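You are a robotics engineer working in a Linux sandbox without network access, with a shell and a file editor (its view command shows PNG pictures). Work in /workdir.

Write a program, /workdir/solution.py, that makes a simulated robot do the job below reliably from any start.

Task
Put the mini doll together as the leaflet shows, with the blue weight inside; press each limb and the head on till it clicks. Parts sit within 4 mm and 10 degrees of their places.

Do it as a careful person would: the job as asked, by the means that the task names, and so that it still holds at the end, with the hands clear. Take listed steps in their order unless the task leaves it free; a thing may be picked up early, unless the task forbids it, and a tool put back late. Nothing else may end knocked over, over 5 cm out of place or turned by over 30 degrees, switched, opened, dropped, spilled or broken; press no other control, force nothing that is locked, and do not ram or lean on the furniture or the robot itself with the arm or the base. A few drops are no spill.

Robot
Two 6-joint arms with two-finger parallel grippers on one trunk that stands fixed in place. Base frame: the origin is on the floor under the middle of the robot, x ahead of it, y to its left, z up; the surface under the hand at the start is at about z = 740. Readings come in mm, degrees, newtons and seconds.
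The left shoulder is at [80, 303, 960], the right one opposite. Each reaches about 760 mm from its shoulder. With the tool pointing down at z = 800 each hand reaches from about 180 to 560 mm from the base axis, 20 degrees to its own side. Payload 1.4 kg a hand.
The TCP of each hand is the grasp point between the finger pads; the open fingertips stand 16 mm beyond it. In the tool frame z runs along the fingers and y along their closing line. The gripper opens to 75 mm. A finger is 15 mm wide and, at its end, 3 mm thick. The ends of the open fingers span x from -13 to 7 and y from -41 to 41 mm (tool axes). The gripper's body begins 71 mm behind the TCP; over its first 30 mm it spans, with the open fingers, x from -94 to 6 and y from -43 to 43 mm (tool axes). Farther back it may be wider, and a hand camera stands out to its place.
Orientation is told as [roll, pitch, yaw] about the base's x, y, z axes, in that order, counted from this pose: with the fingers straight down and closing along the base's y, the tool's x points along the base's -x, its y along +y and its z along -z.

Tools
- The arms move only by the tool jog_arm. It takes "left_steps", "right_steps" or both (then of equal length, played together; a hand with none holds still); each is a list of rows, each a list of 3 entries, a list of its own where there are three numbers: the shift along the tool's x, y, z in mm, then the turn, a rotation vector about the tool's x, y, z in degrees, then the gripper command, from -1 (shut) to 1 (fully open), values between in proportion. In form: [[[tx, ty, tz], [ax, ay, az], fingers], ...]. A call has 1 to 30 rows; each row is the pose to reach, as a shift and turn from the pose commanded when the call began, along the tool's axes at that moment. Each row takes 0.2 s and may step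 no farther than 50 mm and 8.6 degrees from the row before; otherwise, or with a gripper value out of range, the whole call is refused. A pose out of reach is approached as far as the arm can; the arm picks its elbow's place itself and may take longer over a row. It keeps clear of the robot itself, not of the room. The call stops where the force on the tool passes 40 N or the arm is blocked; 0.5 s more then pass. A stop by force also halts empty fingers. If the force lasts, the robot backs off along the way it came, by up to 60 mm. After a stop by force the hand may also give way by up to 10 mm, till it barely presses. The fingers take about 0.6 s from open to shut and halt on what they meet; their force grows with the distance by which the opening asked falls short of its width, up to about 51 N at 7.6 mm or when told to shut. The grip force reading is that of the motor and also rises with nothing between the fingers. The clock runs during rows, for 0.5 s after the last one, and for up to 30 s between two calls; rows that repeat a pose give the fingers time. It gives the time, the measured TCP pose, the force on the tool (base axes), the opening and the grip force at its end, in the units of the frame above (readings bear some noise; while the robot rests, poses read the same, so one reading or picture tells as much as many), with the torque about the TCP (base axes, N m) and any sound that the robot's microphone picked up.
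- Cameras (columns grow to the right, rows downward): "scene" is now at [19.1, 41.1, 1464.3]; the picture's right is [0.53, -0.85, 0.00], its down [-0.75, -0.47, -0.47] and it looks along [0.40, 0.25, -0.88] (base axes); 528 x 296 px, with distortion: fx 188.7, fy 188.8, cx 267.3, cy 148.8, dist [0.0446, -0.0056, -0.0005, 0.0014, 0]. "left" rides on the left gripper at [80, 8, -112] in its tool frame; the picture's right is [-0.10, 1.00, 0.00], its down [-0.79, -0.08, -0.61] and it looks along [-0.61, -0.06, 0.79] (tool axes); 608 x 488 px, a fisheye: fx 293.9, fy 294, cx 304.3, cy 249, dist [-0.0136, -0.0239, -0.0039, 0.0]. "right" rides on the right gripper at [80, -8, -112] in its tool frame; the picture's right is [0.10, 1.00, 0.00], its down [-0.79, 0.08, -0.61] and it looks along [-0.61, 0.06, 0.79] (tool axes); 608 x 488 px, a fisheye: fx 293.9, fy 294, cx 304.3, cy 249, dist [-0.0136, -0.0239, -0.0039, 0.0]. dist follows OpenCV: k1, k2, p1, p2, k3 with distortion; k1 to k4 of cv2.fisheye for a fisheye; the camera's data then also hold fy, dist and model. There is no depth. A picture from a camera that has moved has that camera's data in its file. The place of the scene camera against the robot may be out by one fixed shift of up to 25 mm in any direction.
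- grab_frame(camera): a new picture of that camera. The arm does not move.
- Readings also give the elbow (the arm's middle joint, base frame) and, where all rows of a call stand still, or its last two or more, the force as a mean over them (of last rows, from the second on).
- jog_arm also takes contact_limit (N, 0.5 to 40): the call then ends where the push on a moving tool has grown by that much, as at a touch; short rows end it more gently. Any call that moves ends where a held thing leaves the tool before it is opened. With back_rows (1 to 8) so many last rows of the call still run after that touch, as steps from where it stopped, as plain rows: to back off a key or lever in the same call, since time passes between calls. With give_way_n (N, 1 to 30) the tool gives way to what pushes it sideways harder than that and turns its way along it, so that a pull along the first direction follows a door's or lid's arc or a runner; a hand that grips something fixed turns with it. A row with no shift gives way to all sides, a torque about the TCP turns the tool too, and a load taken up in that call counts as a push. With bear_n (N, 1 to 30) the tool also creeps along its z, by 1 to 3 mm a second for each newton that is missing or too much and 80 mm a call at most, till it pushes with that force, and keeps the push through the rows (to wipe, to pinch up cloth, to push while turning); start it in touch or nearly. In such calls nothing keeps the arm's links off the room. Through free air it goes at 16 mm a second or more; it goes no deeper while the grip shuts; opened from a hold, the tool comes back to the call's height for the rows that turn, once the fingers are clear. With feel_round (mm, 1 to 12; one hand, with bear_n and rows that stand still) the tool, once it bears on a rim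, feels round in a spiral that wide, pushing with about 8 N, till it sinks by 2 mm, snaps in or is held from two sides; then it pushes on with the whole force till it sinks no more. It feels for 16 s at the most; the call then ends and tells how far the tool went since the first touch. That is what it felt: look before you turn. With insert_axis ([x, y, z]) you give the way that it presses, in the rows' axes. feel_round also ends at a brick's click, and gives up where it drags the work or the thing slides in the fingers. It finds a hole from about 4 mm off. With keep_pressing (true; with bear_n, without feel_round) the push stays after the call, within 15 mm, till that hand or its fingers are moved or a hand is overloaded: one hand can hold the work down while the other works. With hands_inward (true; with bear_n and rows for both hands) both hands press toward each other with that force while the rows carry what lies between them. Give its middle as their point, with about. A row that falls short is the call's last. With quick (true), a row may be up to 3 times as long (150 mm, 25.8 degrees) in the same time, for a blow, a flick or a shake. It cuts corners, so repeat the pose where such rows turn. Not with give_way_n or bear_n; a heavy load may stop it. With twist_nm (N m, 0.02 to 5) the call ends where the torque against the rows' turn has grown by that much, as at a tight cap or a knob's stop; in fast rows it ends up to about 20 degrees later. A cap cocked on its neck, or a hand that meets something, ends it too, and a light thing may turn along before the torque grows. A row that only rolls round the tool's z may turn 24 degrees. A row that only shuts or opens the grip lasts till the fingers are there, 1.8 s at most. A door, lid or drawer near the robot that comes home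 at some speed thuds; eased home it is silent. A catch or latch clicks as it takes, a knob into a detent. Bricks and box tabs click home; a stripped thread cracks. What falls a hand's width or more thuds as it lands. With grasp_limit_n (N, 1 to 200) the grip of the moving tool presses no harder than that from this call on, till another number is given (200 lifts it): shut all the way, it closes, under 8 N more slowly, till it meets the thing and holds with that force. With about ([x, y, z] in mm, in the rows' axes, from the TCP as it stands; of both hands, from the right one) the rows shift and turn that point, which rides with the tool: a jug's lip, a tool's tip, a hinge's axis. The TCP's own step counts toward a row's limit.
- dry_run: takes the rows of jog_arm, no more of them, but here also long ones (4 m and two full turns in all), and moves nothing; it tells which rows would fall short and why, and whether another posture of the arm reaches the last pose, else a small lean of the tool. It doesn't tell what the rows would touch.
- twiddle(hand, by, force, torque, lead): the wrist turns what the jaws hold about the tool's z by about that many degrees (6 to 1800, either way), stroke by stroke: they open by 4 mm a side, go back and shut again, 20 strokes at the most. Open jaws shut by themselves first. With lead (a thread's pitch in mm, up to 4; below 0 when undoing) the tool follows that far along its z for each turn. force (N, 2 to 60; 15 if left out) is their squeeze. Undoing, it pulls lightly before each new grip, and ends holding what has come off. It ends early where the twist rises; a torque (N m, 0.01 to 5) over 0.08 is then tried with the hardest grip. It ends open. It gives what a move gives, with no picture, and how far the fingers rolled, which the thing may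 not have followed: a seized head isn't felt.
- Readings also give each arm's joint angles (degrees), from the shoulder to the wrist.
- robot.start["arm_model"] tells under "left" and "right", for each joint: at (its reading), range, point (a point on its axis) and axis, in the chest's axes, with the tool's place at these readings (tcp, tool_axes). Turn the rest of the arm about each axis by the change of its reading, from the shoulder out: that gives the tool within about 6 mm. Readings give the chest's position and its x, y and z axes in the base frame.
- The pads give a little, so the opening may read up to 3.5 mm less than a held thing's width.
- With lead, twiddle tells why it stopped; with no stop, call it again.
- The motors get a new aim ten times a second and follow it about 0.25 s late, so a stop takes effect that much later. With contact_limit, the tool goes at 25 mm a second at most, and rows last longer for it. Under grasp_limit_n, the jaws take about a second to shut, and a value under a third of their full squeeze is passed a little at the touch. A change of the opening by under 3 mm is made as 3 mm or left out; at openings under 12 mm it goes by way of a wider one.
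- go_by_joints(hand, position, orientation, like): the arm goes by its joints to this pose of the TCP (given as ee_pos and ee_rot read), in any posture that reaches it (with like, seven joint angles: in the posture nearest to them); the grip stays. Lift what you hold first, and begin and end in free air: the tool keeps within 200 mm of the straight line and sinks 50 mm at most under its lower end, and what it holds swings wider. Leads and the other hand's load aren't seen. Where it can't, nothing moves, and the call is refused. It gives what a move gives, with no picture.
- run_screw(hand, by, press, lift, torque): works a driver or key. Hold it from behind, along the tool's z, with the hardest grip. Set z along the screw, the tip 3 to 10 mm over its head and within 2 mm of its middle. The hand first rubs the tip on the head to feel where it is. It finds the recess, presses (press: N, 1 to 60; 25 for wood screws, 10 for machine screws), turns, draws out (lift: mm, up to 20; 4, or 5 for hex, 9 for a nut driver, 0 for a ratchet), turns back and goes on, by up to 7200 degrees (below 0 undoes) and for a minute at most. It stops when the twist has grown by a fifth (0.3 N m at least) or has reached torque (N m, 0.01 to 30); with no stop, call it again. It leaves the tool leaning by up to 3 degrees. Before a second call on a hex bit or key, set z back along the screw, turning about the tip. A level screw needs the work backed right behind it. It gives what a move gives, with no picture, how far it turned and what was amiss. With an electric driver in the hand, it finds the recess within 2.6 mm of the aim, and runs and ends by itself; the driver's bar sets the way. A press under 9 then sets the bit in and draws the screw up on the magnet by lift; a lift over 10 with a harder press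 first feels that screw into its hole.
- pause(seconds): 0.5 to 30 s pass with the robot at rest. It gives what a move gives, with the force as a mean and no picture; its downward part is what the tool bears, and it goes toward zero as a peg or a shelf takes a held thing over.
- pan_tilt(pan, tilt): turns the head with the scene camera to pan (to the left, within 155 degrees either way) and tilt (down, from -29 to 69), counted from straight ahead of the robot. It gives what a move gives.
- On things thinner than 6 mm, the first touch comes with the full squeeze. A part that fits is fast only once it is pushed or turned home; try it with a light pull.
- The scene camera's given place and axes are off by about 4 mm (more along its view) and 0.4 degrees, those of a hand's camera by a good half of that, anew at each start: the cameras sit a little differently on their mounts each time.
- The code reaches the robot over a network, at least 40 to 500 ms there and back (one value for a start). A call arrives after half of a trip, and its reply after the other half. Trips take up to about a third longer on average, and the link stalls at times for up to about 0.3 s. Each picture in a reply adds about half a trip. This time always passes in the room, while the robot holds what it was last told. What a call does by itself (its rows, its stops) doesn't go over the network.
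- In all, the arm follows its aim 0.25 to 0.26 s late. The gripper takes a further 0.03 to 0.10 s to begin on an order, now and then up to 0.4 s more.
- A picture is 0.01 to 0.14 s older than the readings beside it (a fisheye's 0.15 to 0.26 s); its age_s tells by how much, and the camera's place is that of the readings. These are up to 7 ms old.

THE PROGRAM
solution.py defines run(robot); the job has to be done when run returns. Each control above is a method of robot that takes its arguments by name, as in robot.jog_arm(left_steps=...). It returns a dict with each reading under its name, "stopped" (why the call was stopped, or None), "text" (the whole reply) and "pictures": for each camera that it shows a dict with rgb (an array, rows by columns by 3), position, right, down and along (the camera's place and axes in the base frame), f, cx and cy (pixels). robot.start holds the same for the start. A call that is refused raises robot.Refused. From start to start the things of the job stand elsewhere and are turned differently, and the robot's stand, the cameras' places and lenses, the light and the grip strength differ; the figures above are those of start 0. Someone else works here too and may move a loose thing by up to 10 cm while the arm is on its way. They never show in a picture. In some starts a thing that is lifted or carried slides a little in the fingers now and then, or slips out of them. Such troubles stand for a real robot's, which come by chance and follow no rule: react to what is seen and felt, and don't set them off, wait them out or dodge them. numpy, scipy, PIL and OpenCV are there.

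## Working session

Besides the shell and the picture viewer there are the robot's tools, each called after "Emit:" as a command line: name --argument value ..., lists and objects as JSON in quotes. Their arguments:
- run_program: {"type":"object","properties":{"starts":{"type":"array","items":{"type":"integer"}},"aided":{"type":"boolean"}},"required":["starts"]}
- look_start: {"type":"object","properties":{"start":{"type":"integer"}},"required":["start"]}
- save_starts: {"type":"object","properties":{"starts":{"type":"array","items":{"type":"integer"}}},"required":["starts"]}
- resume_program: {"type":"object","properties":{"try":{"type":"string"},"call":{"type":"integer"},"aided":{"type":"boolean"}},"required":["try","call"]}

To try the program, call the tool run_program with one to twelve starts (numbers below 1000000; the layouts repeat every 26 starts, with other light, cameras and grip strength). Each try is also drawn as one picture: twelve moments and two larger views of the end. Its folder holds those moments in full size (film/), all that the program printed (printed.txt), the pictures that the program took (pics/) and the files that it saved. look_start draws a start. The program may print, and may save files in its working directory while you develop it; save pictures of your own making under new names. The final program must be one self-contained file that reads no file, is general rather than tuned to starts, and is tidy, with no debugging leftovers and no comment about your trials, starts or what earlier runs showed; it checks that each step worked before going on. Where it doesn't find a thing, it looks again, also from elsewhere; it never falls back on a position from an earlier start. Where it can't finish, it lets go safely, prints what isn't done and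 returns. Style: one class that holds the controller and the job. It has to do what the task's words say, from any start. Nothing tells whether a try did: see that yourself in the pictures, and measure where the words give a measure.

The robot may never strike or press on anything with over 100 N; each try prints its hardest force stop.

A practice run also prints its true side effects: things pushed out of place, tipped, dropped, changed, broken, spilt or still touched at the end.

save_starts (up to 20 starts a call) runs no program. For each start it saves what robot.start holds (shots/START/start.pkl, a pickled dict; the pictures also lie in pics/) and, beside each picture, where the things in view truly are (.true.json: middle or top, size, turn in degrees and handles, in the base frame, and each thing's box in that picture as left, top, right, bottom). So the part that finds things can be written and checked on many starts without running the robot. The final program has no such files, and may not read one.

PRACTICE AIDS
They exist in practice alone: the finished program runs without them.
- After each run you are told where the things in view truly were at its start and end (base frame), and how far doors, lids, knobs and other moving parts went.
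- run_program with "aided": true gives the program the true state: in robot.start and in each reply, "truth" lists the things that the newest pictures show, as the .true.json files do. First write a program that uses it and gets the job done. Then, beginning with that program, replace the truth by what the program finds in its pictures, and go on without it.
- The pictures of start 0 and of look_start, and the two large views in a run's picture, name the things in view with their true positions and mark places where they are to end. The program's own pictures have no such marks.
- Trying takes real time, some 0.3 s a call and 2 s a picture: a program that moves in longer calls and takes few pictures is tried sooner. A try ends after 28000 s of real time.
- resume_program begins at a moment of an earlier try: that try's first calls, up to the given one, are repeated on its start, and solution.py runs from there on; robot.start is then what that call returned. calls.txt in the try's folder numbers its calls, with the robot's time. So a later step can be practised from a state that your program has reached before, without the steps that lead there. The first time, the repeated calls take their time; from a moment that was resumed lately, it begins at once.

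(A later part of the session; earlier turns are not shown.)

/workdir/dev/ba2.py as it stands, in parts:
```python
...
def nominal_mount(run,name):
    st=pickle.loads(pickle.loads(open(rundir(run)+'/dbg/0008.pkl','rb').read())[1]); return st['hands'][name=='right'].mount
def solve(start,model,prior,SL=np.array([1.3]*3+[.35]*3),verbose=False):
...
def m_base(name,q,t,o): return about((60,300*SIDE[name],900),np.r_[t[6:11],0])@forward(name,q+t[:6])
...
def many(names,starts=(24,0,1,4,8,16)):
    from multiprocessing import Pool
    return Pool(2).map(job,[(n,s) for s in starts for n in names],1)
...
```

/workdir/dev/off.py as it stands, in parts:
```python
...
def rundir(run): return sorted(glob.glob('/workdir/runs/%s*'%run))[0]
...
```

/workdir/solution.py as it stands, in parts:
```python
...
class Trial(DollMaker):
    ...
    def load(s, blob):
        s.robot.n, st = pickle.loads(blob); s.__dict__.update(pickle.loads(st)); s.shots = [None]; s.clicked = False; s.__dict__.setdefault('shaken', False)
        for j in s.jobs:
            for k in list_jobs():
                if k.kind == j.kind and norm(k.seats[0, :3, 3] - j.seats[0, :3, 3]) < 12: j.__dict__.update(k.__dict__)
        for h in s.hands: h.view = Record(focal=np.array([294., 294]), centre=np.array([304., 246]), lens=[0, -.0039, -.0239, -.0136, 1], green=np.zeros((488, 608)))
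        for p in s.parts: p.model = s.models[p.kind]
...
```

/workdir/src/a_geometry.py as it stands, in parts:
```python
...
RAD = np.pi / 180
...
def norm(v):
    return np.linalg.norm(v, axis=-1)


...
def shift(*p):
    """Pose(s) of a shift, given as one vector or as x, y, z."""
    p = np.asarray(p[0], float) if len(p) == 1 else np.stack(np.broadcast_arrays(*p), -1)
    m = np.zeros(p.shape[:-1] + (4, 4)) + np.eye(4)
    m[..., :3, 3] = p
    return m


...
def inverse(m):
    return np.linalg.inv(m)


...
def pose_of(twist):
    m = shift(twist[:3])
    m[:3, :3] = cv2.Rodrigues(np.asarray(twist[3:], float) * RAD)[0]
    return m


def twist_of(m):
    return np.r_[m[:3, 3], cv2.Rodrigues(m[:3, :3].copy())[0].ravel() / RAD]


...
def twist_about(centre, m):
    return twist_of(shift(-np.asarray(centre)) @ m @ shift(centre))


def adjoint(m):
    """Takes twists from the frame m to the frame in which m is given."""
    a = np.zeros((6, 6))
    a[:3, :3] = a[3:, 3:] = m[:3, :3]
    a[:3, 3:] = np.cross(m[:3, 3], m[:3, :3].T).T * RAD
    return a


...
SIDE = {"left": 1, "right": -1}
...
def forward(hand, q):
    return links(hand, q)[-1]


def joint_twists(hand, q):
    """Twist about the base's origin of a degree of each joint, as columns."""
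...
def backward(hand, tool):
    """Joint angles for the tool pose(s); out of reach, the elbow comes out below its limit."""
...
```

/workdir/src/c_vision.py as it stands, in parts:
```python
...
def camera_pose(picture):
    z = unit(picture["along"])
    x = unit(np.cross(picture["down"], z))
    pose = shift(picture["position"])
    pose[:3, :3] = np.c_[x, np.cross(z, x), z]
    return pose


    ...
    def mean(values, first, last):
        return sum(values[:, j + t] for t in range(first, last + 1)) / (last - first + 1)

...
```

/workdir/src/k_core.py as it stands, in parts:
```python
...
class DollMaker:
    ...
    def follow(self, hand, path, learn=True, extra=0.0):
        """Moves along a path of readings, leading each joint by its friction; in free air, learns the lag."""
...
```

```bash
cd /workdir/dev; cat > t62.py <<'EOF'
from ba2 import *
r=solve(24,m_base,P_base,SL=np.array([5]*3+[1.]*3)); print(r.th.round(1),r.cost)
M=nominal_mount('040_start24','left')@pose_of(r.th[0][-6:]); last=None; rows=[]
for o,C,s in zip(r.pics,r.cams,r.sl):
    if o['h']==0 and len(o['fits'])>=3:
        T=C@inverse(M); F=forward('left',o['q']); Pm=m_base('left',o['q'],r.th[0],o)
        if last is None or norm(o['q']-last)>25: rows.append((o['q'][0],o['run'][:3],o['n'],o['q'].round(),'err',twist_about(F[:3,3],T@inverse(F)).round(1),'res',twist_about(F[:3,3],T@inverse(Pm)).round(1),o['load'] or ''))
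        last=o['q']
for x in sorted(rows,key=lambda x:x[0]): print(*x[1:])
EOF
python3 t62.py
```

```text
[[-0.  -0.5  0.2  8.5  0.6 -1.3 32.2 -1.1 -9.7  0.  -0.  -1.2 -2.3 -1.  -0.2 -0.   0.1]
 [-0.7  0.1  0.7  4.6 -0.4  0.3 20.4  1.1 -3.5 -0.  -0.   0.7 -0.1 -0.  -0.1  0.1  0. ]] 330.42259320552046
036 667 [-22.  20. 125.  29.  57.  87.] err [  4.9 -10.8 -10.7  -2.1   7.1  -0.9] res [ 0.5 -0.1 -0.5  0.1 -0.   0.2] soother
036 721 [-19.  17. 122.  31.  65.  91.] err [  3.6 -11.7 -12.4  -1.4   8.5  -1.2] res [ 2.1 -1.7 -0.2  0.4  1.1 -0.2] 
036 704 [-17.  30. 103.  49.  67.  63.] err [ 2.4 -9.  -2.8 -1.6  7.  -1.2] res [ 1.6 -0.4 -0.5  0.2 -0.5  0. ] soother
036 634 [-14.  39.  94.  47.  59.  73.] err [ 2.7 -7.6 -5.7 -1.3  7.2 -1.2] res [-0.1 -0.7 -1.1  0.1 -0.2 -0. ] 
036 232 [-12.  44.  81.  25.  46. -59.] err [  1.9  -6.4 -17.7  -0.8   7.6  -0.4] res [-1.1 -1.1  1.  -0.2  0.3  0.2] 
040 273 [-12.  44.  80.  25.  45. -59.] err [  1.6  -7.2 -16.8  -0.6   7.4  -0.5] res [-1.6 -2.3  1.8 -0.1  0.2  0.1] 
036 598 [-8. 36. 89. 52. 75. 68.] err [-1.4 -3.4 -6.1 -0.4  7.7 -1.3] res [ 0.7  0.1 -0.9 -0.  -0.2 -0. ] 
036 581 [-6. 57. 57. 74. 71. 19.] err [-3.  -2.6  3.6 -0.3  7.2 -1.3] res [-2.9 -0.9 -1.6  0.2 -0.5  0.1] soother
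040 420 [-2. 58. 49. 62. 66. 98.] err [  5.   -9.7 -13.9   0.6   7.6  -1.9] res [ 4.3 -8.8 -1.8  0.1 -0.1 -0.8] 
036 59 [ -2.   3. 115.  38.  85. -17.] err [ -2.3  -1.2 -12.1   0.7   8.1  -1.1] res [ 1.6 -1.7  2.  -0.   0.1 -0. ] 
040 428 [-1. 67. 42. 68. 63. 55.] err [ -3.7  -5.6 -12.    0.4   8.7  -1.9] res [-4.8 -5.9 -8.8 -0.   1.1 -0.7] 
040 289 [ -0.  28.  98.  35.  46. -69.] err [  1.    0.4 -13.    1.    7.4  -0.4] res [ 0.5 -0.4  0.6  0.2  0.1  0.3] right arm
040 56 [ -0.   9. 109.  53. 105.  88.] err [-4.2 -1.5 -9.5  0.5  8.4 -1.4] res [ 1.6 -2.4  1.4 -0.2 -0.1 -0.1] 
036 249 [  1.  33.  92.  46.  46. -81.] err [ 1.   0.9 -9.6  1.1  7.3 -0.6] res [ 1.  -0.5  0.7  0.3  0.1  0.2] right arm
040 107 [  1.  16. 125. -13.  50. -32.] err [  8.1   2.5 -27.8   1.3   7.5  -0.2] res [ 0.3  0.8  0.6 -0.   0.2 -0. ] 
040 16 [ 2. 13. 79. 60. 89.  1.] err [ -3.    1.3 -15.8   1.3   8.2  -1.1] res [ 1.  -1.8  0.8 -0.1  0.  -0.1] 
036 620 [ 2. 54. 63. 68. 87. 15.] err [-3.4  2.   2.2  0.8  7.7 -1.4] res [-1.6 -1.1 -2.6  0.1 -0.4 -0. ] soother
036 16 [ 3. 21. 68. 63. 90.  1.] err [ -3.2   1.5 -15.6   1.4   8.2  -1.1] res [ 0.7 -2.1  0.5 -0.1  0.1 -0.2] 
040 448 [  4.  20. 116.   0.  31. -51.] err [ 12.1   4.2 -23.1   1.4   7.3  -0.1] res [ 2.9  2.  -0.1  0.   0.3 -0. ] 
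040 251 [  4.  36.  89.  42.  27. -85.] err [  4.9   1.7 -11.6   1.4   7.   -0.5] res [-0.4 -0.8  0.1  0.2  0.1 -0.1] 
036 140 [   5.   41.   80.   63.   29. -103.] err [ 4.9  2.2 -5.7  1.3  6.6 -0.9] res [ 0.3 -0.3 -0.   0.2 -0.4 -0.2] 
040 135 [  5.  45.  97.  26.  27. -83.] err [ 5.8  4.4 -9.7  1.4  6.9 -0.4] res [-0.2  1.9  2.2  0.1 -0.   0.1] 
036 684 [ 5. 49. 71. 74. 91. -3.] err [ 2.2  4.4  9.1  0.9  7.7 -1. ] res [ 1.2 -0.1 -1.3  0.1 -0.5  0.4] 
040 338 [  5.  25.  95.  39.  49. -61.] err [  0.9   4.2 -15.9   1.7   7.2  -0.6] res [ 0.5  0.2 -1.2  0.2 -0.   0.2] 
036 122 [  5.  11. 126.  -8.  64. -25.] err [  5.5   5.4 -28.2   2.    7.6  -0.4] res [ 0.3  1.2  0.5  0.   0.2 -0. ] 
036 367 [   8.   46.   70.   71.   35. -107.] err [ 3.   4.1 -5.3  1.7  6.7 -0.8] res [-0.  -0.3 -0.8  0.2 -0.2  0. ] 
036 389 [ 9. 52. 52. 50. 86. -7.] err [ -7.8   7.9 -15.2   2.6   8.2  -1. ] res [-5.4  0.2 -2.2  0.2  0.4 -0. ] 
036 166 [ 11.   7. 143. -26.  97.   9.] err [  5.7   6.5 -30.7   3.1   7.9  -0.5] res [-0.1 -0.7  1.1  0.   0.  -0.2] 
036 183 [ 12.   6. 157. -37.  73. -13.] err [  6.7   7.7 -31.1   2.9   7.4  -0.4] res [ 0.1  0.6 -0.  -0.  -0.  -0. ] leg
040 151 [ 12.   6. 142. -25.  98.   9.] err [  5.9   7.7 -30.6   3.1   7.9  -0.5] res [-0.1  0.3  1.2 -0.1  0.  -0.2] 
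036 225 [ 15.   2. 148. -25.  76. -11.] err [  7.4   9.3 -32.    3.5   7.4  -0.4] res [ 0.3  0.6 -0.4  0.1  0.1 -0.1] 
036 30 [ 18.  20. 102.  29.  78. -28.] err [  1.2  13.2 -17.2   3.8   7.4  -0.8] res [1.  0.7 0.3 0.3 0.2 0.1] 
040 164 [ 18.   5. 156. -38.  85.  -2.] err [  8.6  12.9 -31.1   4.    7.2  -0.4] res [ 1.1  2.6  0.8  0.   0.  -0.1] leg
040 214 [ 19.   2. 146. -24.  86.  -2.] err [  7.2  11.4 -32.2   4.1   7.3  -0.8] res [-0.   0.6 -0.6  0.   0.2 -0.5] 
040 30 [ 20.  26.  92.  40.  82. -28.] err [  0.6  14.4 -12.2   3.9   7.3  -0.9] res [1.1 0.6 0.7 0.2 0.1 0.2] 
040 71 [ 21.  35.  62.  69.  75. -69.] err [ -1.1  13.7 -12.2   3.9   7.1  -1. ] res [-0.7 -0.6 -0.8  0.3  0.1  0.1] weight
040 357 [ 22.  33.  72.  52.  83. -22.] err [ 5.6 14.5 -8.1  3.7  6.2 -1.1] res [ 5.4 -0.4  4.7 -0.3 -0.9 -0.1] head
040 44 [ 22.  40.  70.  63. 105.  99.] err [-2.6 16.1 -9.9  3.8  7.8 -1.1] res [-0.4  1.4 -0.7  0.1  0.1  0.2] torso
036 70 [ 22.  35.  63.  75.  74. -91.] err [-0.3 13.5 -9.8  4.   7.  -1.1] res [ 0.3 -0.8 -0.4  0.5  0.   0.1] weight
036 615 [ 22.  -9. 157. -48.  86.   1.] err [ 18.    9.9 -44.    4.5   6.9   0.4] res [-0.9  2.2 -3.2  0.1 -0.1  0.1] soother
036 771 [ 22. -17. 151. -28.  86.  -2.] err [ 15.4   9.  -41.7   4.5   7.1   0.1] res [ 0.1 -0.  -2.6  0.1  0.1  0. ] 
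036 652 [ 23.  -8. 137. -10.  87.   1.] err [  8.8  13.3 -36.    4.6   7.   -0.3] res [-0.8  1.7 -1.9  0.1  0.  -0.1] soother
036 739 [ 23. -12. 147. -24.  87.   1.] err [ 12.8  12.  -40.1   4.6   7.   -0. ] res [-0.7  2.  -2.5  0.1  0.  -0.1] soother
036 406 [ 23.  35.  71.  58.  75. -59.] err [  0.7  15.8 -11.5   4.2   7.5  -1.1] res [ 0.6  0.6 -1.2  0.3  0.6  0.1] head
036 488 [ 24.   4. 158. -56.  90.  -1.] err [ 16.4   9.3 -40.    4.7   6.9   0.2] res [-0. -0. -1.  0.  0.  0.] soother
036 477 [ 25. -13. 146. -20.  92.   0.] err [ 15.    8.4 -39.    4.6   6.1  -0.2] res [ 1.9 -2.8 -2.5 -0.2 -0.8 -0.2] soother
036 344 [ 26. -14. 131.  14.  86.  -3.] err [  6.3  15.8 -28.8   5.    6.9  -0.5] res [ 0.4  0.8 -0.2  0.2  0.2 -0. ] 
036 42 [ 26.  37.  76.  60. 114.  95.] err [-0.2 17.9 -9.2  4.4  7.7 -1.1] res [ 0.3  0.7  0.1 -0.   0.2  0.1] torso
040 236 [ 33. -22. 140.  -2.  99.   8.] err [ 12.4  14.5 -37.    5.9   6.4  -0.1] res [-0.6 -0.2 -1.3  0.2  0.1 -0.1] 
036 460 [  34.   68.   35.   58.  120. -103.] err [  0.9  21.5 -17.9   5.8   7.   -0.9] res [-9.6  6.3 -4.9  0.1  0.2  0. ] 
040 384 [  34.   70.   39.   56.  120. -102.] err [ -1.8  30.3 -15.8   5.3   7.1   0.2] res [-12.1  14.8  -4.7  -0.3   0.2   1.2] 
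036 12 [39. 16. 74. 68. 92. 12.] err [  6.2  24.1 -12.7   6.3   5.9  -1.1] res [ 0.9 -0.9 -0.5  0.3  0.1 -0. ] 
040 12 [43. 10. 82. 67. 93. 15.] err [  6.8  25.3 -13.3   6.7   5.3  -1.2] res [-0.  -1.2 -0.8  0.3 -0.1 -0.1] 
```

```bash
cd /workdir/dev; cat > t61.py <<'EOF'
import ba2
from ba2 import *
def jac(name,q):
    J=adjoint(shift(-forward(name,q)[:3,3]))@joint_twists(name,q); return J/RAD*np.array([.001]*3+[RAD]*3)[:,None]
def lin(lam,rows=6,cols=6,at=0):
    def m(name,q,t,o):
        J=jac(name,q+at*t[:6])[:rows,:cols]; e=np.r_[t[6:9]/1000,0,0,0][:rows]; dq=np.zeros(6); dq[:cols]=J.T@np.linalg.solve(J@J.T+lam**2*np.eye(rows),e)/RAD
        return forward(name,q+t[:6]+dq)
    return m
P=np.r_[1.5,1.5,1.5,4,2.8,2.8,30,30,30]
M=dict(l0=lin(0),l2=lin(.02),l4=lin(.04),l0at=lin(0,at=1),l3at=lin(.03,at=1),p33=lin(0.01,3,3))
for k,v in M.items(): setattr(ba2,'m_'+k,v); setattr(ba2,'P_'+k,P)
many(list(M),(24,))
EOF
export OMP_NUM_THREADS=1 OPENBLAS_NUM_THREADS=1; python3 t61.py
```

```text
l2 24 n 205 cost 731 slack 585 rms [1.07 1.19 0.96 0.16 0.2  0.16] 
  [-0.2 -0.3  0.8  8.2  0.6 -1.4 38.3 -3.6 -5.9 -1.1  0.5 -2.9 -0.1  0.   0.1] 
  [-0.5  0.4  0.8  4.6 -0.6  0.4 25.4  1.  -0.1  0.3  0.8 -0.4 -0.2 -0.1 -0.1]
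l0 24 n 205 cost 736 slack 594 rms [1.08 1.2  0.97 0.16 0.21 0.16] 
  [-0.1 -0.2  0.8  8.1  0.6 -1.4 37.3 -2.8 -5.3 -1.2 -0.1 -2.5 -0.1  0.   0.1] 
  [-0.5  0.4  0.8  4.6 -0.5  0.4 24.9  0.9  0.   0.5  0.6 -0.3 -0.2 -0.  -0.1]
l4 24 n 205 cost 714 slack 612 rms [1.11 1.24 0.96 0.16 0.21 0.16] 
  [-0.2 -0.6  0.9  8.3  0.6 -1.4 40.3 -4.3 -8.5 -0.9  1.9 -3.8 -0.1  0.   0.1] 
  [-0.5  0.4  0.7  4.6 -0.6  0.4 25.3  2.2 -1.1 -0.2  1.4 -0.7 -0.2 -0.1 -0. ]
l0at 24 n 205 cost 723 slack 577 rms [1.07 1.23 0.95 0.15 0.21 0.14] 
  [-0.1 -0.1  0.4  8.3  0.5 -1.3 35.6 -3.1 -6.6 -1.   0.4 -2.7 -0.1  0.   0.1] 
  [-0.5  0.5  0.7  4.5 -0.8  0.5 24.2  0.5 -0.1  0.4  0.5 -0.4 -0.1 -0.1 -0.1]
l3at 24 n 205 cost 713 slack 587 rms [1.08 1.26 0.94 0.15 0.21 0.14] 
  [-0.2 -0.2  0.4  8.3  0.5 -1.3 37.1 -4.  -8.4 -0.8  1.6 -3.5 -0.1 -0.   0.1] 
  [-0.5  0.5  0.6  4.5 -0.8  0.4 24.6  1.  -0.6  0.   0.9 -0.6 -0.1 -0.1 -0.1]
p33 24 n 205 cost 1455 slack 2310 rms [2.04 2.07 1.6  0.32 0.39 0.57] 
  [-0.1  1.3 -2.2  9.8  0.6 -1.7 23.8 -0.4 -4.9 -0.8 -3.5 -1.3 -0.3 -0.2 -0.1] 
  [-0.6  1.6 -1.1  5.5 -0.5 -0.7 15.6 -2.7 -0.2 -0.8  2.   0.9 -0.2  0.7  0.6]
```

```bash
cd /workdir/dev; cat > t63.py <<'EOF'
from off import *
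for run in ['040_start%d'%n for n in (24,0,1,4,8,16)]:
    D=np.loadtxt(rundir(run)+'/dbg/follow.txt'); T={int(l.split()[0]):float(l.split()[1]) for l in open(rundir(run)+'/calls.txt') if l[0].isdigit()}
    for d in D:
        n,h,learn,k=d[:4].astype(int); q0,c0,goal,c1,q1=d[4:].reshape(5,6)
        if np.abs(q1-goal).max()>1.2 and learn:
            qs=[pickle.loads(pickle.loads(open(f,'rb').read())[1])['hands'][h].q-goal for m in (n+1,n+2) for f in glob.glob(rundir(run)+'/dbg/%04d.pkl'%m)]
            print(run,n,h,'rows',k,'%.1fs'%(T[n]-T[n-1]),'move',(goal-q0).round(),'miss',(q1-goal).round(1),*[q.round(1) for q in qs])
EOF
python3 t63.py | cut -c1-220 | head -50
```

```text
040_start24 356 0 rows 12 3.5s move [ 12. -23.  15.   9.  -8. -30.] miss [-0.   0.6 -2.1  1.5  0.2  0.1] [-0.   0.6 -2.1  1.5  0.2  0.1] [-0.   0.6 -2.1  1.5  0.2  0.1]
040_start24 383 0 rows 17 4.5s move [ 13.  38. -31.  -0.  39. -80.] miss [-0.1  1.3  1.9 -1.6 -0.4  0.3] [-0.1  1.3  1.9 -1.6 -0.4  0.3]
040_start24 386 0 rows 12 3.5s move [  0.   4. -27.  23.   0.   0.] miss [ -0.1  -0.8  21.4 -12.2  -0.7  -0.2] [-16.7 -11.8  29.3 -36.3 -51.7  64.4]
040_start24 387 0 rows 15 8.6s move [-17. -12.   9. -25. -52.  65.] miss [ 0.1  1.4 -1.5  0.9  0.4 -0.4] [ 0.1  1.4 -1.5  0.9  0.4 -0.4]
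040_start24 390 0 rows 12 3.7s move [  0.   5. -30.  24.   0.   0.] miss [ 0.  -0.4 25.  -3.6 -0.2  0.1] [ 16.7   2.1  24.3  -9.4  51.8 -64.3]
040_start24 394 0 rows 12 3.9s move [  0.   3. -24.  22.   0.   0.] miss [ -0.1  -0.3  20.7 -11.9  -0.4  -0.2] [-17.7 -17.3  45.1 -52.3 -57.5  65.8]
040_start24 414 0 rows 21 8.1s move [ 12.   7. -15.  14.  60.  89.] miss [-0.3  2.7 -3.3  0.6 -0.5 -0.4] [-0.3  2.7 -3.3  0.6 -0.5 -0.4] [-0.3  2.7 -3.3  0.6 -0.5 -0.4]
040_start24 418 0 rows 12 3.5s move [  0.   5. -29.  24.   0.   0.] miss [-0.  -0.5 21.2  1.  -0.4  0. ] [-31.1 -12.   36.7  -4.5 -56.   45.8]
040_start24 422 0 rows 41 3.3s move [   2.   -4.   12.   11.  -22. -210.] miss [-0.1 -0.2  1.9 -1.9  0.2  0.1] [-0.1 -0.2  1.9 -1.9  0.2  0.1]
040_start24 425 0 rows 12 3.5s move [  0.  -3. -15.  17.   0.   0.] miss [ -0.1  -0.   -0.8 -14.5  -0.   -0.2]
040_start24 427 0 rows 34 2.3s move [ -1.  17.  -7.   7.  19. 167.] miss [ -0.1  -1.4   1.5 -12.2   0.3  -0.3] [ -0.1  -1.4   1.5 -12.2   0.3  -0.3]
040_start24 430 0 rows 12 3.9s move [  0.   5. -29.  24.   0.   0.] miss [ -0.1  -1.   23.6 -26.8   0.1  -0.1]
040_start24 435 0 rows 12 3.5s move [  0.  -4. -12.  17.   0.   0.] miss [-0.1  0.1 -0.8  1.2  0.1 -0. ]
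040_start24 437 0 rows 30 2.1s move [ -0.  27. -22.  11.  21. 146.] miss [ -0.   -1.    0.1 -10.3   0.2  -0.1] [ -0.   -1.    0.1 -10.3   0.2  -0.1]
040_start24 440 0 rows 12 3.7s move [  0.   6. -30.  25.   0.   0.] miss [  0.    1.5  25.7 -34.   -0.1   0.1]
040_start24 442 0 rows 33 1.7s move [   1.  -18.   20.   14.  -19. -167.] miss [ 0.1  1.2 -2.3 -0.   0.2  0. ] [ 0.1  1.4 -1.5 -0.1  0.2  0. ]
040_start24 446 0 rows 12 3.5s move [  0.  -1. -18.  19.   0.   0.] miss [ -0.1   0.7   0.7 -22.7   0.   -0.1] [  3.8 -34.8  75.9 -92.6 -13.   60.5]
040_start24 457 0 rows 9 17.0s move [-17.  21. -34.   8.   1. -19.] miss [ 0.4 -1.5  1.7 -1.  -0.1  0.4] [ 0.4 -1.5  1.7 -1.  -0.1  0.4]
040_start24 469 0 rows 11 16.3s move [-41. -17.  19.  -1. -48.  -1.] miss [ 0.2 -0.4  1.8 -1.1  0.5 -0.1] [ 0.2 -0.4  1.8 -1.1  0.5 -0.1]
040_start24 495 0 rows 13 3.7s move [ 12.  58. -43. -40.   0.   3.] miss [ 0.  -1.1  2.  -0.7 -0.1  0.2] [ 0.  -1.1  2.  -0.7 -0.1  0.2]
040_start0 79 0 rows 12 4.1s move [ -9.   7. -14.  23.  28.  57.] miss [ 0.2  0.6 -1.4  0.8 -0.4  0. ] [ 0.2  0.6 -1.4  0.8 -0.4  0. ]
040_start0 188 0 rows 8 5.4s move [ 30.  14. -18.  -4.   1.  -0.] miss [-0.2  0.6 -1.3  0.7 -0.1  0.1] [-0.2  0.6 -1.3  0.7 -0.1  0.1]
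040_start0 207 1 rows 12 3.7s move [  0.   9. -37.  28.   0.   0.] miss [-0.1  0.7 15.2  0.4 -0.1 -0.1]
040_start1 665 1 rows 12 4.0s move [ 2. -4. -9. 17.  1.  5.] miss [-0.1 -0.7  1.3 -0.8 -0.1 -0.3] [-0.1 -0.7  1.3 -0.8 -0.1 -0.3]
040_start4 26 1 rows 8 3.2s move [-33.  -6.   7.   6.  -6. -11.] miss [ 0.2 -0.5  1.6 -1.   0.3  0.6] [ 0.2 -0.5  1.6 -1.   0.3  0.6]
040_start4 42 0 rows 18 1.3s move [ 52.  43. -87.  36. -37. -68.] miss [-0.2  1.4 -0.8  0.2 -0.   0.1] [-0.2  1.4 -0.8  0.2 -0.   0.1]
040_start4 51 0 rows 12 4.3s move [  0.   4. -28.  24.   0.   0.] miss [ 0.  -2.  23.5 -1.9  0.3 -0.3] [ 0.  -2.  23.5 -1.9  0.3 -0.3]
040_start4 66 0 rows 9 4.1s move [ 34.  -9.  -9.  11. -27. -34.] miss [-0.2  0.1  1.3  0.1  0.1  0.1] [-0.2  0.1  1.3  0.1  0.1  0.1] [-0.2  0.1  1.3  0.1  0.1  0.1]
040_start4 114 1 rows 5 2.6s move [  1.  11.   2. -14.   1.   1.] miss [-0.3  0.  -0.5  1.6 -0.2 -0.3] [-0.3  0.1 -0.4  1.5 -0.1 -0.3]
040_start4 208 0 rows 15 6.0s move [-73. -34.  -6.  72. -29. -31.] miss [ 0.4  0.5 -1.4  0.6  0.2  0.5] [ 0.4  0.5 -1.4  0.6  0.2  0.5]
040_start4 251 1 rows 25 6.1s move [-35.  -1. -27.  73. -55. -90.] miss [ 0.1  0.7 -1.2  0.4  0.4  0.1] [ 0.1  0.7 -1.2  0.4  0.4  0.1] [ 0.1  0.7 -1.2  0.4  0.4  0.1]
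040_start4 418 0 rows 2 2.7s move [ 0. -1.  4. -4. -0. -0.] miss [ 0.2 -0.5  2.1 -0.4  0.2  0. ] [-0.1 -0.2  2.2 -1.7  0.1 -0.1]
040_start4 430 0 rows 4 2.5s move [ 0. -0. -2.  1. -0.  0.] miss [ 0.   0.9 -2.3  2.  -0.1 -0.1] [-0.  -0.1  1.1 -1.1 -0.1 -0.1]
040_start4 455 0 rows 12 4.3s move [  0.   4. -26.  22.   0.   0.] miss [-0.  -0.4 20.2 -0.2  0.4 -0.2] [-0.  -0.4 20.2 -0.2  0.4 -0.2]
040_start4 459 0 rows 36 2.3s move [-13.   5.   2. -11.   6. 150.] miss [ 0.2 -1.3  0.9 -0.4  0.3 -0.3] [ 0.2 -1.3  0.9 -0.4  0.3 -0.3]
040_start4 463 0 rows 5 3.4s move [-0.  3.  0. -4. -0.  0.] miss [ 0.1  0.8 -1.1  1.3  0.  -0.1] [ 0.1  0.8 -1.1  1.3  0.  -0.1]
040_start4 485 0 rows 8 3.0s move [ -1.  23. -44.  37.  -0.  18.] miss [ 0.4 -4.9 20.2 -9.   0.2 -6.1]
040_start4 489 0 rows 6 2.2s move [ 2.  3. -6.  7. -0.  4.] miss [-0.1  0.3  6.   0.3 -0.1 -0.1]
040_start4 490 0 rows 12 3.5s move [  0.   0. -19.  19.   0.   0.] miss [ -0.2  -1.6  18.9 -16.8   0.    0.1]
040_start4 491 0 rows 31 1.3s move [-83. -74.  57.  -3. -60. -81.] miss [ 82.5  73.6 -62.3   5.5  59.9  79.8]
040_start4 493 0 rows 12 3.4s move [  0.  -2. -14.  16.   0.   0.] miss [  0.1  -2.1  21.8 -18.   -0.   -0.4]
040_start4 494 0 rows 31 1.0s move [-83. -69.  54.  -4. -60. -80.] miss [ 82.6  68.2 -55.3   4.4  60.   79.3]
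040_start4 496 0 rows 12 3.4s move [  0.   1. -21.  20.   0.   0.] miss [ -0.   -1.   19.6 -19.   -0.    0.1]
040_start4 497 0 rows 17 0.9s move [-83. -68.  56.  -5. -60. -79.] miss [ 82.5  66.4 -55.6   4.5  59.9  78.8]
040_start4 499 0 rows 12 3.6s move [  0.   1. -20.  20.   0.   0.] miss [ -0.2  -2.   21.1 -19.8   0.   -0.6]
040_start4 500 0 rows 17 0.9s move [-82. -65.  55.  -4. -60. -78.] miss [ 82.4  65.6 -56.8   5.9  59.9  78.2]
040_start4 502 0 rows 12 3.5s move [  0.   1. -20.  19.   0.   0.] miss [ -0.1  -3.1  22.7 -21.7  -0.1  -0.6]
040_start4 503 0 rows 17 0.9s move [-82. -63.  53.  -3. -60. -78.] miss [ 82.3  63.1 -56.6   5.6  59.8  77.5]
040_start4 505 0 rows 12 3.4s move [  0.   1. -19.  19.   0.   0.] miss [  0.1  -2.6  22.2 -20.8   0.   -0.5]
040_start4 506 0 rows 17 1.0s move [-82. -61.  54.  -4. -60. -77.] miss [ 82.3  61.2 -55.9   5.6  59.8  77.1]
```

```bash
cd /workdir/dev; cat > t64.py <<'EOF'
from off import *
from ba2 import nominal_mount
for run in ['040_start%d'%n for n in (24,0,1,4,8,16)]:
    M={h:nominal_mount(run,h) for h in SIDE}; R=[]
    for f in sorted(glob.glob(rundir(run)+'/dbg/0*.pic')):
        p=pickle.load(open(f,'rb')); st=pickle.loads(pickle.loads(open(f[:-4]+'.pkl','rb').read())[1]); h=st['hands'][p['hand']=='right']
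        q=backward(h.name,camera_pose(p)@inverse(M[h.name])); d=twist_of(inverse(forward(h.name,h.q))@forward(h.name,q)); R.append((int(f[-8:-4]),norm(d[:3]),norm(d[3:]),p['age_s']))
    R=np.array(R); print(run,len(R),'mm',np.percentile(R[:,1],[50,80,90,95,99,100]).round(2),'deg',np.percentile(R[:,2],[50,90,100]).round(2),'age',R[:,3].min(),R[:,3].max()); print('  ',[(int(n),round(a,1)) for n,a,b,c in R if a>1.5])
print({k:v for k,v in p.items() if k!='rgb'})
EOF
python3 t64.py | sed 's/np.float64//g'
```

```text
040_start24 206 mm [0.79 1.14 1.31 1.45 5.48 6.27] deg [0.13 0.17 0.95] age 0.154 0.257
   [(119, (1.5)), (358, (3.7)), (384, (3.3)), (415, (6.3)), (416, (6.3)), (438, (3.9)), (448, (4.8)), (449, (5.5))]
040_start0 87 mm [0.47 0.74 0.88 1.08 1.46 1.5 ] deg [0.11 0.17 0.19] age 0.177 0.238
   []
040_start1 299 mm [0.6  1.04 1.24 1.33 1.4  1.42] deg [0.1  0.17 0.23] age 0.189 0.247
   []
040_start4 251 mm [0.53 0.72 0.81 0.88 1.06 1.16] deg [0.09 0.14 0.22] age 0.208 0.248
   []
040_start8 246 mm [1.01 1.3  1.44 1.55 1.76 1.97] deg [0.18 0.26 0.37] age 0.153 0.25
   [(30, (1.6)), (34, (1.6)), (210, (1.5)), (217, (1.5)), (220, (1.5)), (230, (1.6)), (234, (1.6)), (239, (1.6)), (248, (1.6)), (257, (1.5)), (275, (2.0)), (328, (1.5)), (426, (1.8)), (428, (1.6)), (432, (1.8)), (434, (1.5)), (443, (1.7)), (478, (1.5)), (555, (1.6))]
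040_start16 244 mm [0.55 0.76 0.88 0.93 1.02 1.13] deg [0.07 0.12 0.23] age 0.178 0.225
   []
{'position': array([411. , 249.1, 878.3]), 'right': array([ 0.89, -0.44,  0.09]), 'down': array([-0.24, -0.31,  0.92]), 'along': array([-0.37, -0.84, -0.38]), 'f': 293.9, 'cx': 304.3, 'cy': 249.0, 'fy': 294.0, 'dist': array([-0.01, -0.02, -0.  ,  0.  ]), 'model': 'fisheye', 'age_s': 0.197, 'hand': 'left'}
```

```bash
cd /workdir/dev; cat > t64.py <<'EOF'
from off import *
from ba2 import nominal_mount
for run in ['040_start%d'%n for n in (1,8,16)]:
    M={h:nominal_mount(run,h) for h in SIDE}; R=[]
    for f in sorted(glob.glob(rundir(run)+'/dbg/0*.pic')):
        p=pickle.load(open(f,'rb')); st=pickle.loads(pickle.loads(open(f[:-4]+'.pkl','rb').read())[1]); h=st['hands'][p['hand']=='right']
        T=camera_pose(p)@inverse(M[h.name]); F=forward(h.name,h.q); R.append(np.r_[int(f[-8:-4]),h.index,twist_of(inverse(F)@T),twist_about(F[:3,3],T@inverse(F)),backward(h.name,T)-h.q])
    R=np.array(R)
    for h in (0,1): r=R[R[:,1]==h]; print(run,h,r[:,2:].mean(0),'\n            ',r[:,2:].std(0))
print(R[60:90]); np.set_printoptions(precision=6); print(p['right'],p['down'],p['along'])
EOF
python3 t64.py | sed 's/np.float64//g'
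```

```text
040_start1 0 [-0.63  0.41  0.51  0.1  -0.05 -0.    0.71 -0.56  0.14 -0.06  0.05 -0.08  0.03  0.22 -0.38  0.18 -0.09 -0.01] 
             [0.23 0.32 0.27 0.05 0.04 0.04 0.27 0.34 0.18 0.05 0.06 0.04 0.06 0.12 0.21 0.18 0.06 0.08]
040_start1 1 [ 0.11 -0.23  0.17  0.04 -0.01 -0.03  0.24 -0.26 -0.17 -0.02 -0.   -0.03 -0.04  0.04 -0.02  0.01 -0.   -0.01] 
             [0.18 0.2  0.28 0.05 0.04 0.04 0.18 0.15 0.18 0.06 0.04 0.04 0.03 0.07 0.15 0.16 0.05 0.06]
040_start8 0 [-0.75  0.13  0.44 -0.13  0.05 -0.01  0.45 -0.77  0.19  0.01 -0.08  0.08  0.11 -0.   -0.04 -0.12  0.11  0.19] 
             [0.58 0.35 0.32 0.09 0.08 0.06 0.44 0.44 0.31 0.09 0.11 0.05 0.09 0.13 0.23 0.29 0.14 0.14]
040_start8 1 [ 0.4   0.4   0.01 -0.05  0.08 -0.04 -0.28 -0.2  -0.37 -0.1  -0.02  0.04  0.02 -0.04  0.11  0.01  0.05 -0.09] 
             [0.44 0.35 0.2  0.06 0.11 0.04 0.45 0.34 0.3  0.09 0.05 0.06 0.03 0.08 0.15 0.18 0.08 0.12]
040_start16 0 [-0.08 -0.12 -0.34  0.02  0.01  0.04 -0.03  0.24  0.32 -0.01 -0.   -0.04 -0.04 -0.05  0.01  0.08 -0.03 -0.09] 
             [0.28 0.24 0.27 0.04 0.04 0.03 0.27 0.27 0.18 0.04 0.04 0.04 0.04 0.09 0.14 0.11 0.05 0.07]
040_start16 1 [ 0.06 -0.18  0.5  -0.04 -0.03  0.02  0.29  0.17 -0.33  0.01 -0.01  0.02 -0.01  0.07 -0.01 -0.11 -0.02 -0.03] 
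             [0.2  0.21 0.22 0.04 0.04 0.02 0.26 0.3  0.18 0.03 0.05 0.04 0.04 0.12 0.19 0.17 0.06 0.09]
[[157.     1.     0.55  -0.     0.45  -0.05  -0.01   0.03  -0.02   0.07  -0.71   0.06  -0.01   0.01  -0.     0.09   0.08  -0.22  -0.03   0.  ]
 [158.     1.     0.7   -0.1    0.44  -0.04  -0.01   0.03  -0.12  -0.03  -0.82   0.05  -0.     0.01   0.     0.09   0.11  -0.24  -0.02   0.01]
 [161.     0.    -0.4   -0.01  -0.21   0.03   0.04   0.03  -0.04  -0.01   0.45   0.05   0.01  -0.03   0.01  -0.09  -0.06   0.21   0.01  -0.07]
 [162.     1.     0.33  -0.08   0.54  -0.09  -0.    -0.01   0.2    0.    -0.61   0.05  -0.     0.08  -0.05   0.09   0.07  -0.26  -0.1   -0.1 ]
 [165.     0.    -0.4   -0.02  -0.27   0.09   0.03   0.03  -0.08   0.03   0.48   0.03   0.03  -0.09  -0.02  -0.08  -0.1    0.29  -0.07  -0.11]
 [166.     1.     0.18  -0.13   0.63  -0.05  -0.08   0.03   0.36  -0.03  -0.56   0.07  -0.07   0.01  -0.04   0.1    0.07  -0.3   -0.01  -0.06]
 [169.     0.    -0.31  -0.09  -0.08   0.01   0.02   0.03  -0.06  -0.11   0.3    0.03  -0.    -0.02   0.02  -0.06  -0.02   0.11   0.02  -0.03]
 [170.     1.     0.07   0.     0.46  -0.05  -0.08   0.     0.3    0.08  -0.36   0.04  -0.08   0.03  -0.02   0.08   0.04  -0.24   0.    -0.08]
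 [172.     0.    -0.3   -0.03  -0.12   0.04   0.01   0.04  -0.03  -0.04   0.32   0.03  -0.01  -0.05   0.    -0.05  -0.05   0.14  -0.02  -0.07]
 [173.     1.    -0.23  -0.24   0.34  -0.07  -0.01  -0.02   0.43  -0.19  -0.07   0.03  -0.01   0.06  -0.08   0.01   0.05  -0.16  -0.09  -0.12]
 [175.     0.     0.04  -0.25  -0.45  -0.    -0.02   0.04  -0.12   0.46   0.18  -0.03  -0.03  -0.02  -0.06  -0.04   0.05   0.09  -0.02  -0.16]
 [177.     0.    -0.04  -0.18  -0.4   -0.02   0.04   0.04  -0.09   0.36   0.23   0.02  -0.06  -0.    -0.03  -0.09   0.1    0.     0.03  -0.07]
 [179.     0.     0.13  -0.26  -0.54  -0.07  -0.03   0.05  -0.1    0.58   0.15  -0.05  -0.06   0.04  -0.08  -0.11   0.2   -0.09  -0.04  -0.09]
 [180.     0.     0.18  -0.36  -0.47  -0.06  -0.04   0.04  -0.2    0.59   0.06  -0.06  -0.05   0.03  -0.08  -0.11   0.23  -0.1   -0.04  -0.09]
 [188.     0.     0.05  -0.5   -0.39   0.02   0.09   0.04   0.48  -0.06   0.41  -0.1   -0.01  -0.04  -0.03   0.11  -0.25   0.14  -0.1   -0.07]
 [191.     0.     0.71  -0.32  -0.32  -0.03  -0.02   0.07   0.12   0.67   0.5   -0.02  -0.    -0.07  -0.06  -0.2    0.2   -0.06  -0.    -0.14]
 [193.     0.     0.84  -0.29  -0.1   -0.03   0.06   0.07   0.37   0.69   0.44   0.04  -0.05  -0.07  -0.07  -0.16   0.23  -0.13   0.05  -0.16]
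 [197.     1.     0.23  -0.35   0.31   0.02  -0.07   0.01   0.13  -0.3   -0.41   0.    -0.07  -0.03  -0.01   0.03   0.11  -0.2    0.06  -0.02]
 [198.     1.     0.31  -0.48   0.37   0.03  -0.07   0.01   0.13  -0.41  -0.53  -0.01  -0.06  -0.04  -0.02   0.04   0.13  -0.21   0.06  -0.03]
 [201.     0.    -0.64  -0.61   0.25   0.11   0.04   0.1   -0.41  -0.7    0.42   0.06  -0.02  -0.14   0.1   -0.08  -0.04   0.19   0.02  -0.11]
 [202.     1.    -0.13   0.01   0.61  -0.04  -0.07  -0.02   0.53   0.11  -0.31   0.02  -0.07   0.04  -0.05   0.1   -0.01  -0.2   -0.01  -0.11]
 [205.     0.    -0.37  -0.01  -0.3    0.05   0.03   0.04  -0.08   0.08   0.46   0.04  -0.    -0.06  -0.01  -0.07  -0.07   0.24  -0.02  -0.12]
 [206.     1.     0.04  -0.01   0.35  -0.08  -0.05  -0.01   0.24   0.05  -0.26   0.06  -0.05   0.06  -0.03   0.05   0.06  -0.23  -0.05  -0.09]
 [208.     0.    -0.4    0.03  -0.29  -0.03   0.02   0.02  -0.03   0.07   0.49   0.03  -0.02   0.02   0.    -0.1    0.     0.08   0.04  -0.01]
 [209.     1.     0.18  -0.19   0.63  -0.05  -0.05   0.03   0.37  -0.08  -0.57   0.06  -0.05   0.01  -0.05   0.1    0.05  -0.26  -0.04  -0.06]
 [211.     0.    -0.01  -0.19  -0.72   0.02  -0.02   0.03  -0.03   0.65   0.37  -0.02  -0.01  -0.03  -0.08  -0.    -0.07   0.25  -0.01  -0.22]
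 [213.     0.    -0.14  -0.38  -0.82   0.02   0.02   0.05  -0.2    0.72   0.52   0.01  -0.04  -0.04  -0.08  -0.09   0.03   0.22   0.02  -0.24]
 [215.     0.     0.05  -0.46  -0.4    0.03  -0.02   0.07  -0.34   0.49   0.14  -0.03  -0.04  -0.07  -0.05  -0.06   0.08   0.13  -0.01  -0.24]
 [217.     0.     0.16  -0.38  -0.56   0.03   0.     0.02  -0.21   0.65   0.13   0.    -0.01  -0.04  -0.07  -0.02   0.01   0.2    0.01  -0.22]
 [219.     0.    -0.21  -0.32  -0.81  -0.     0.02   0.06  -0.17   0.67   0.58   0.01  -0.06  -0.03  -0.07  -0.12   0.09   0.15   0.03  -0.19]]
[ 0.8948 -0.4371  0.0908] [-0.2448 -0.3102  0.9186] [-0.3733 -0.8443 -0.3846]
```

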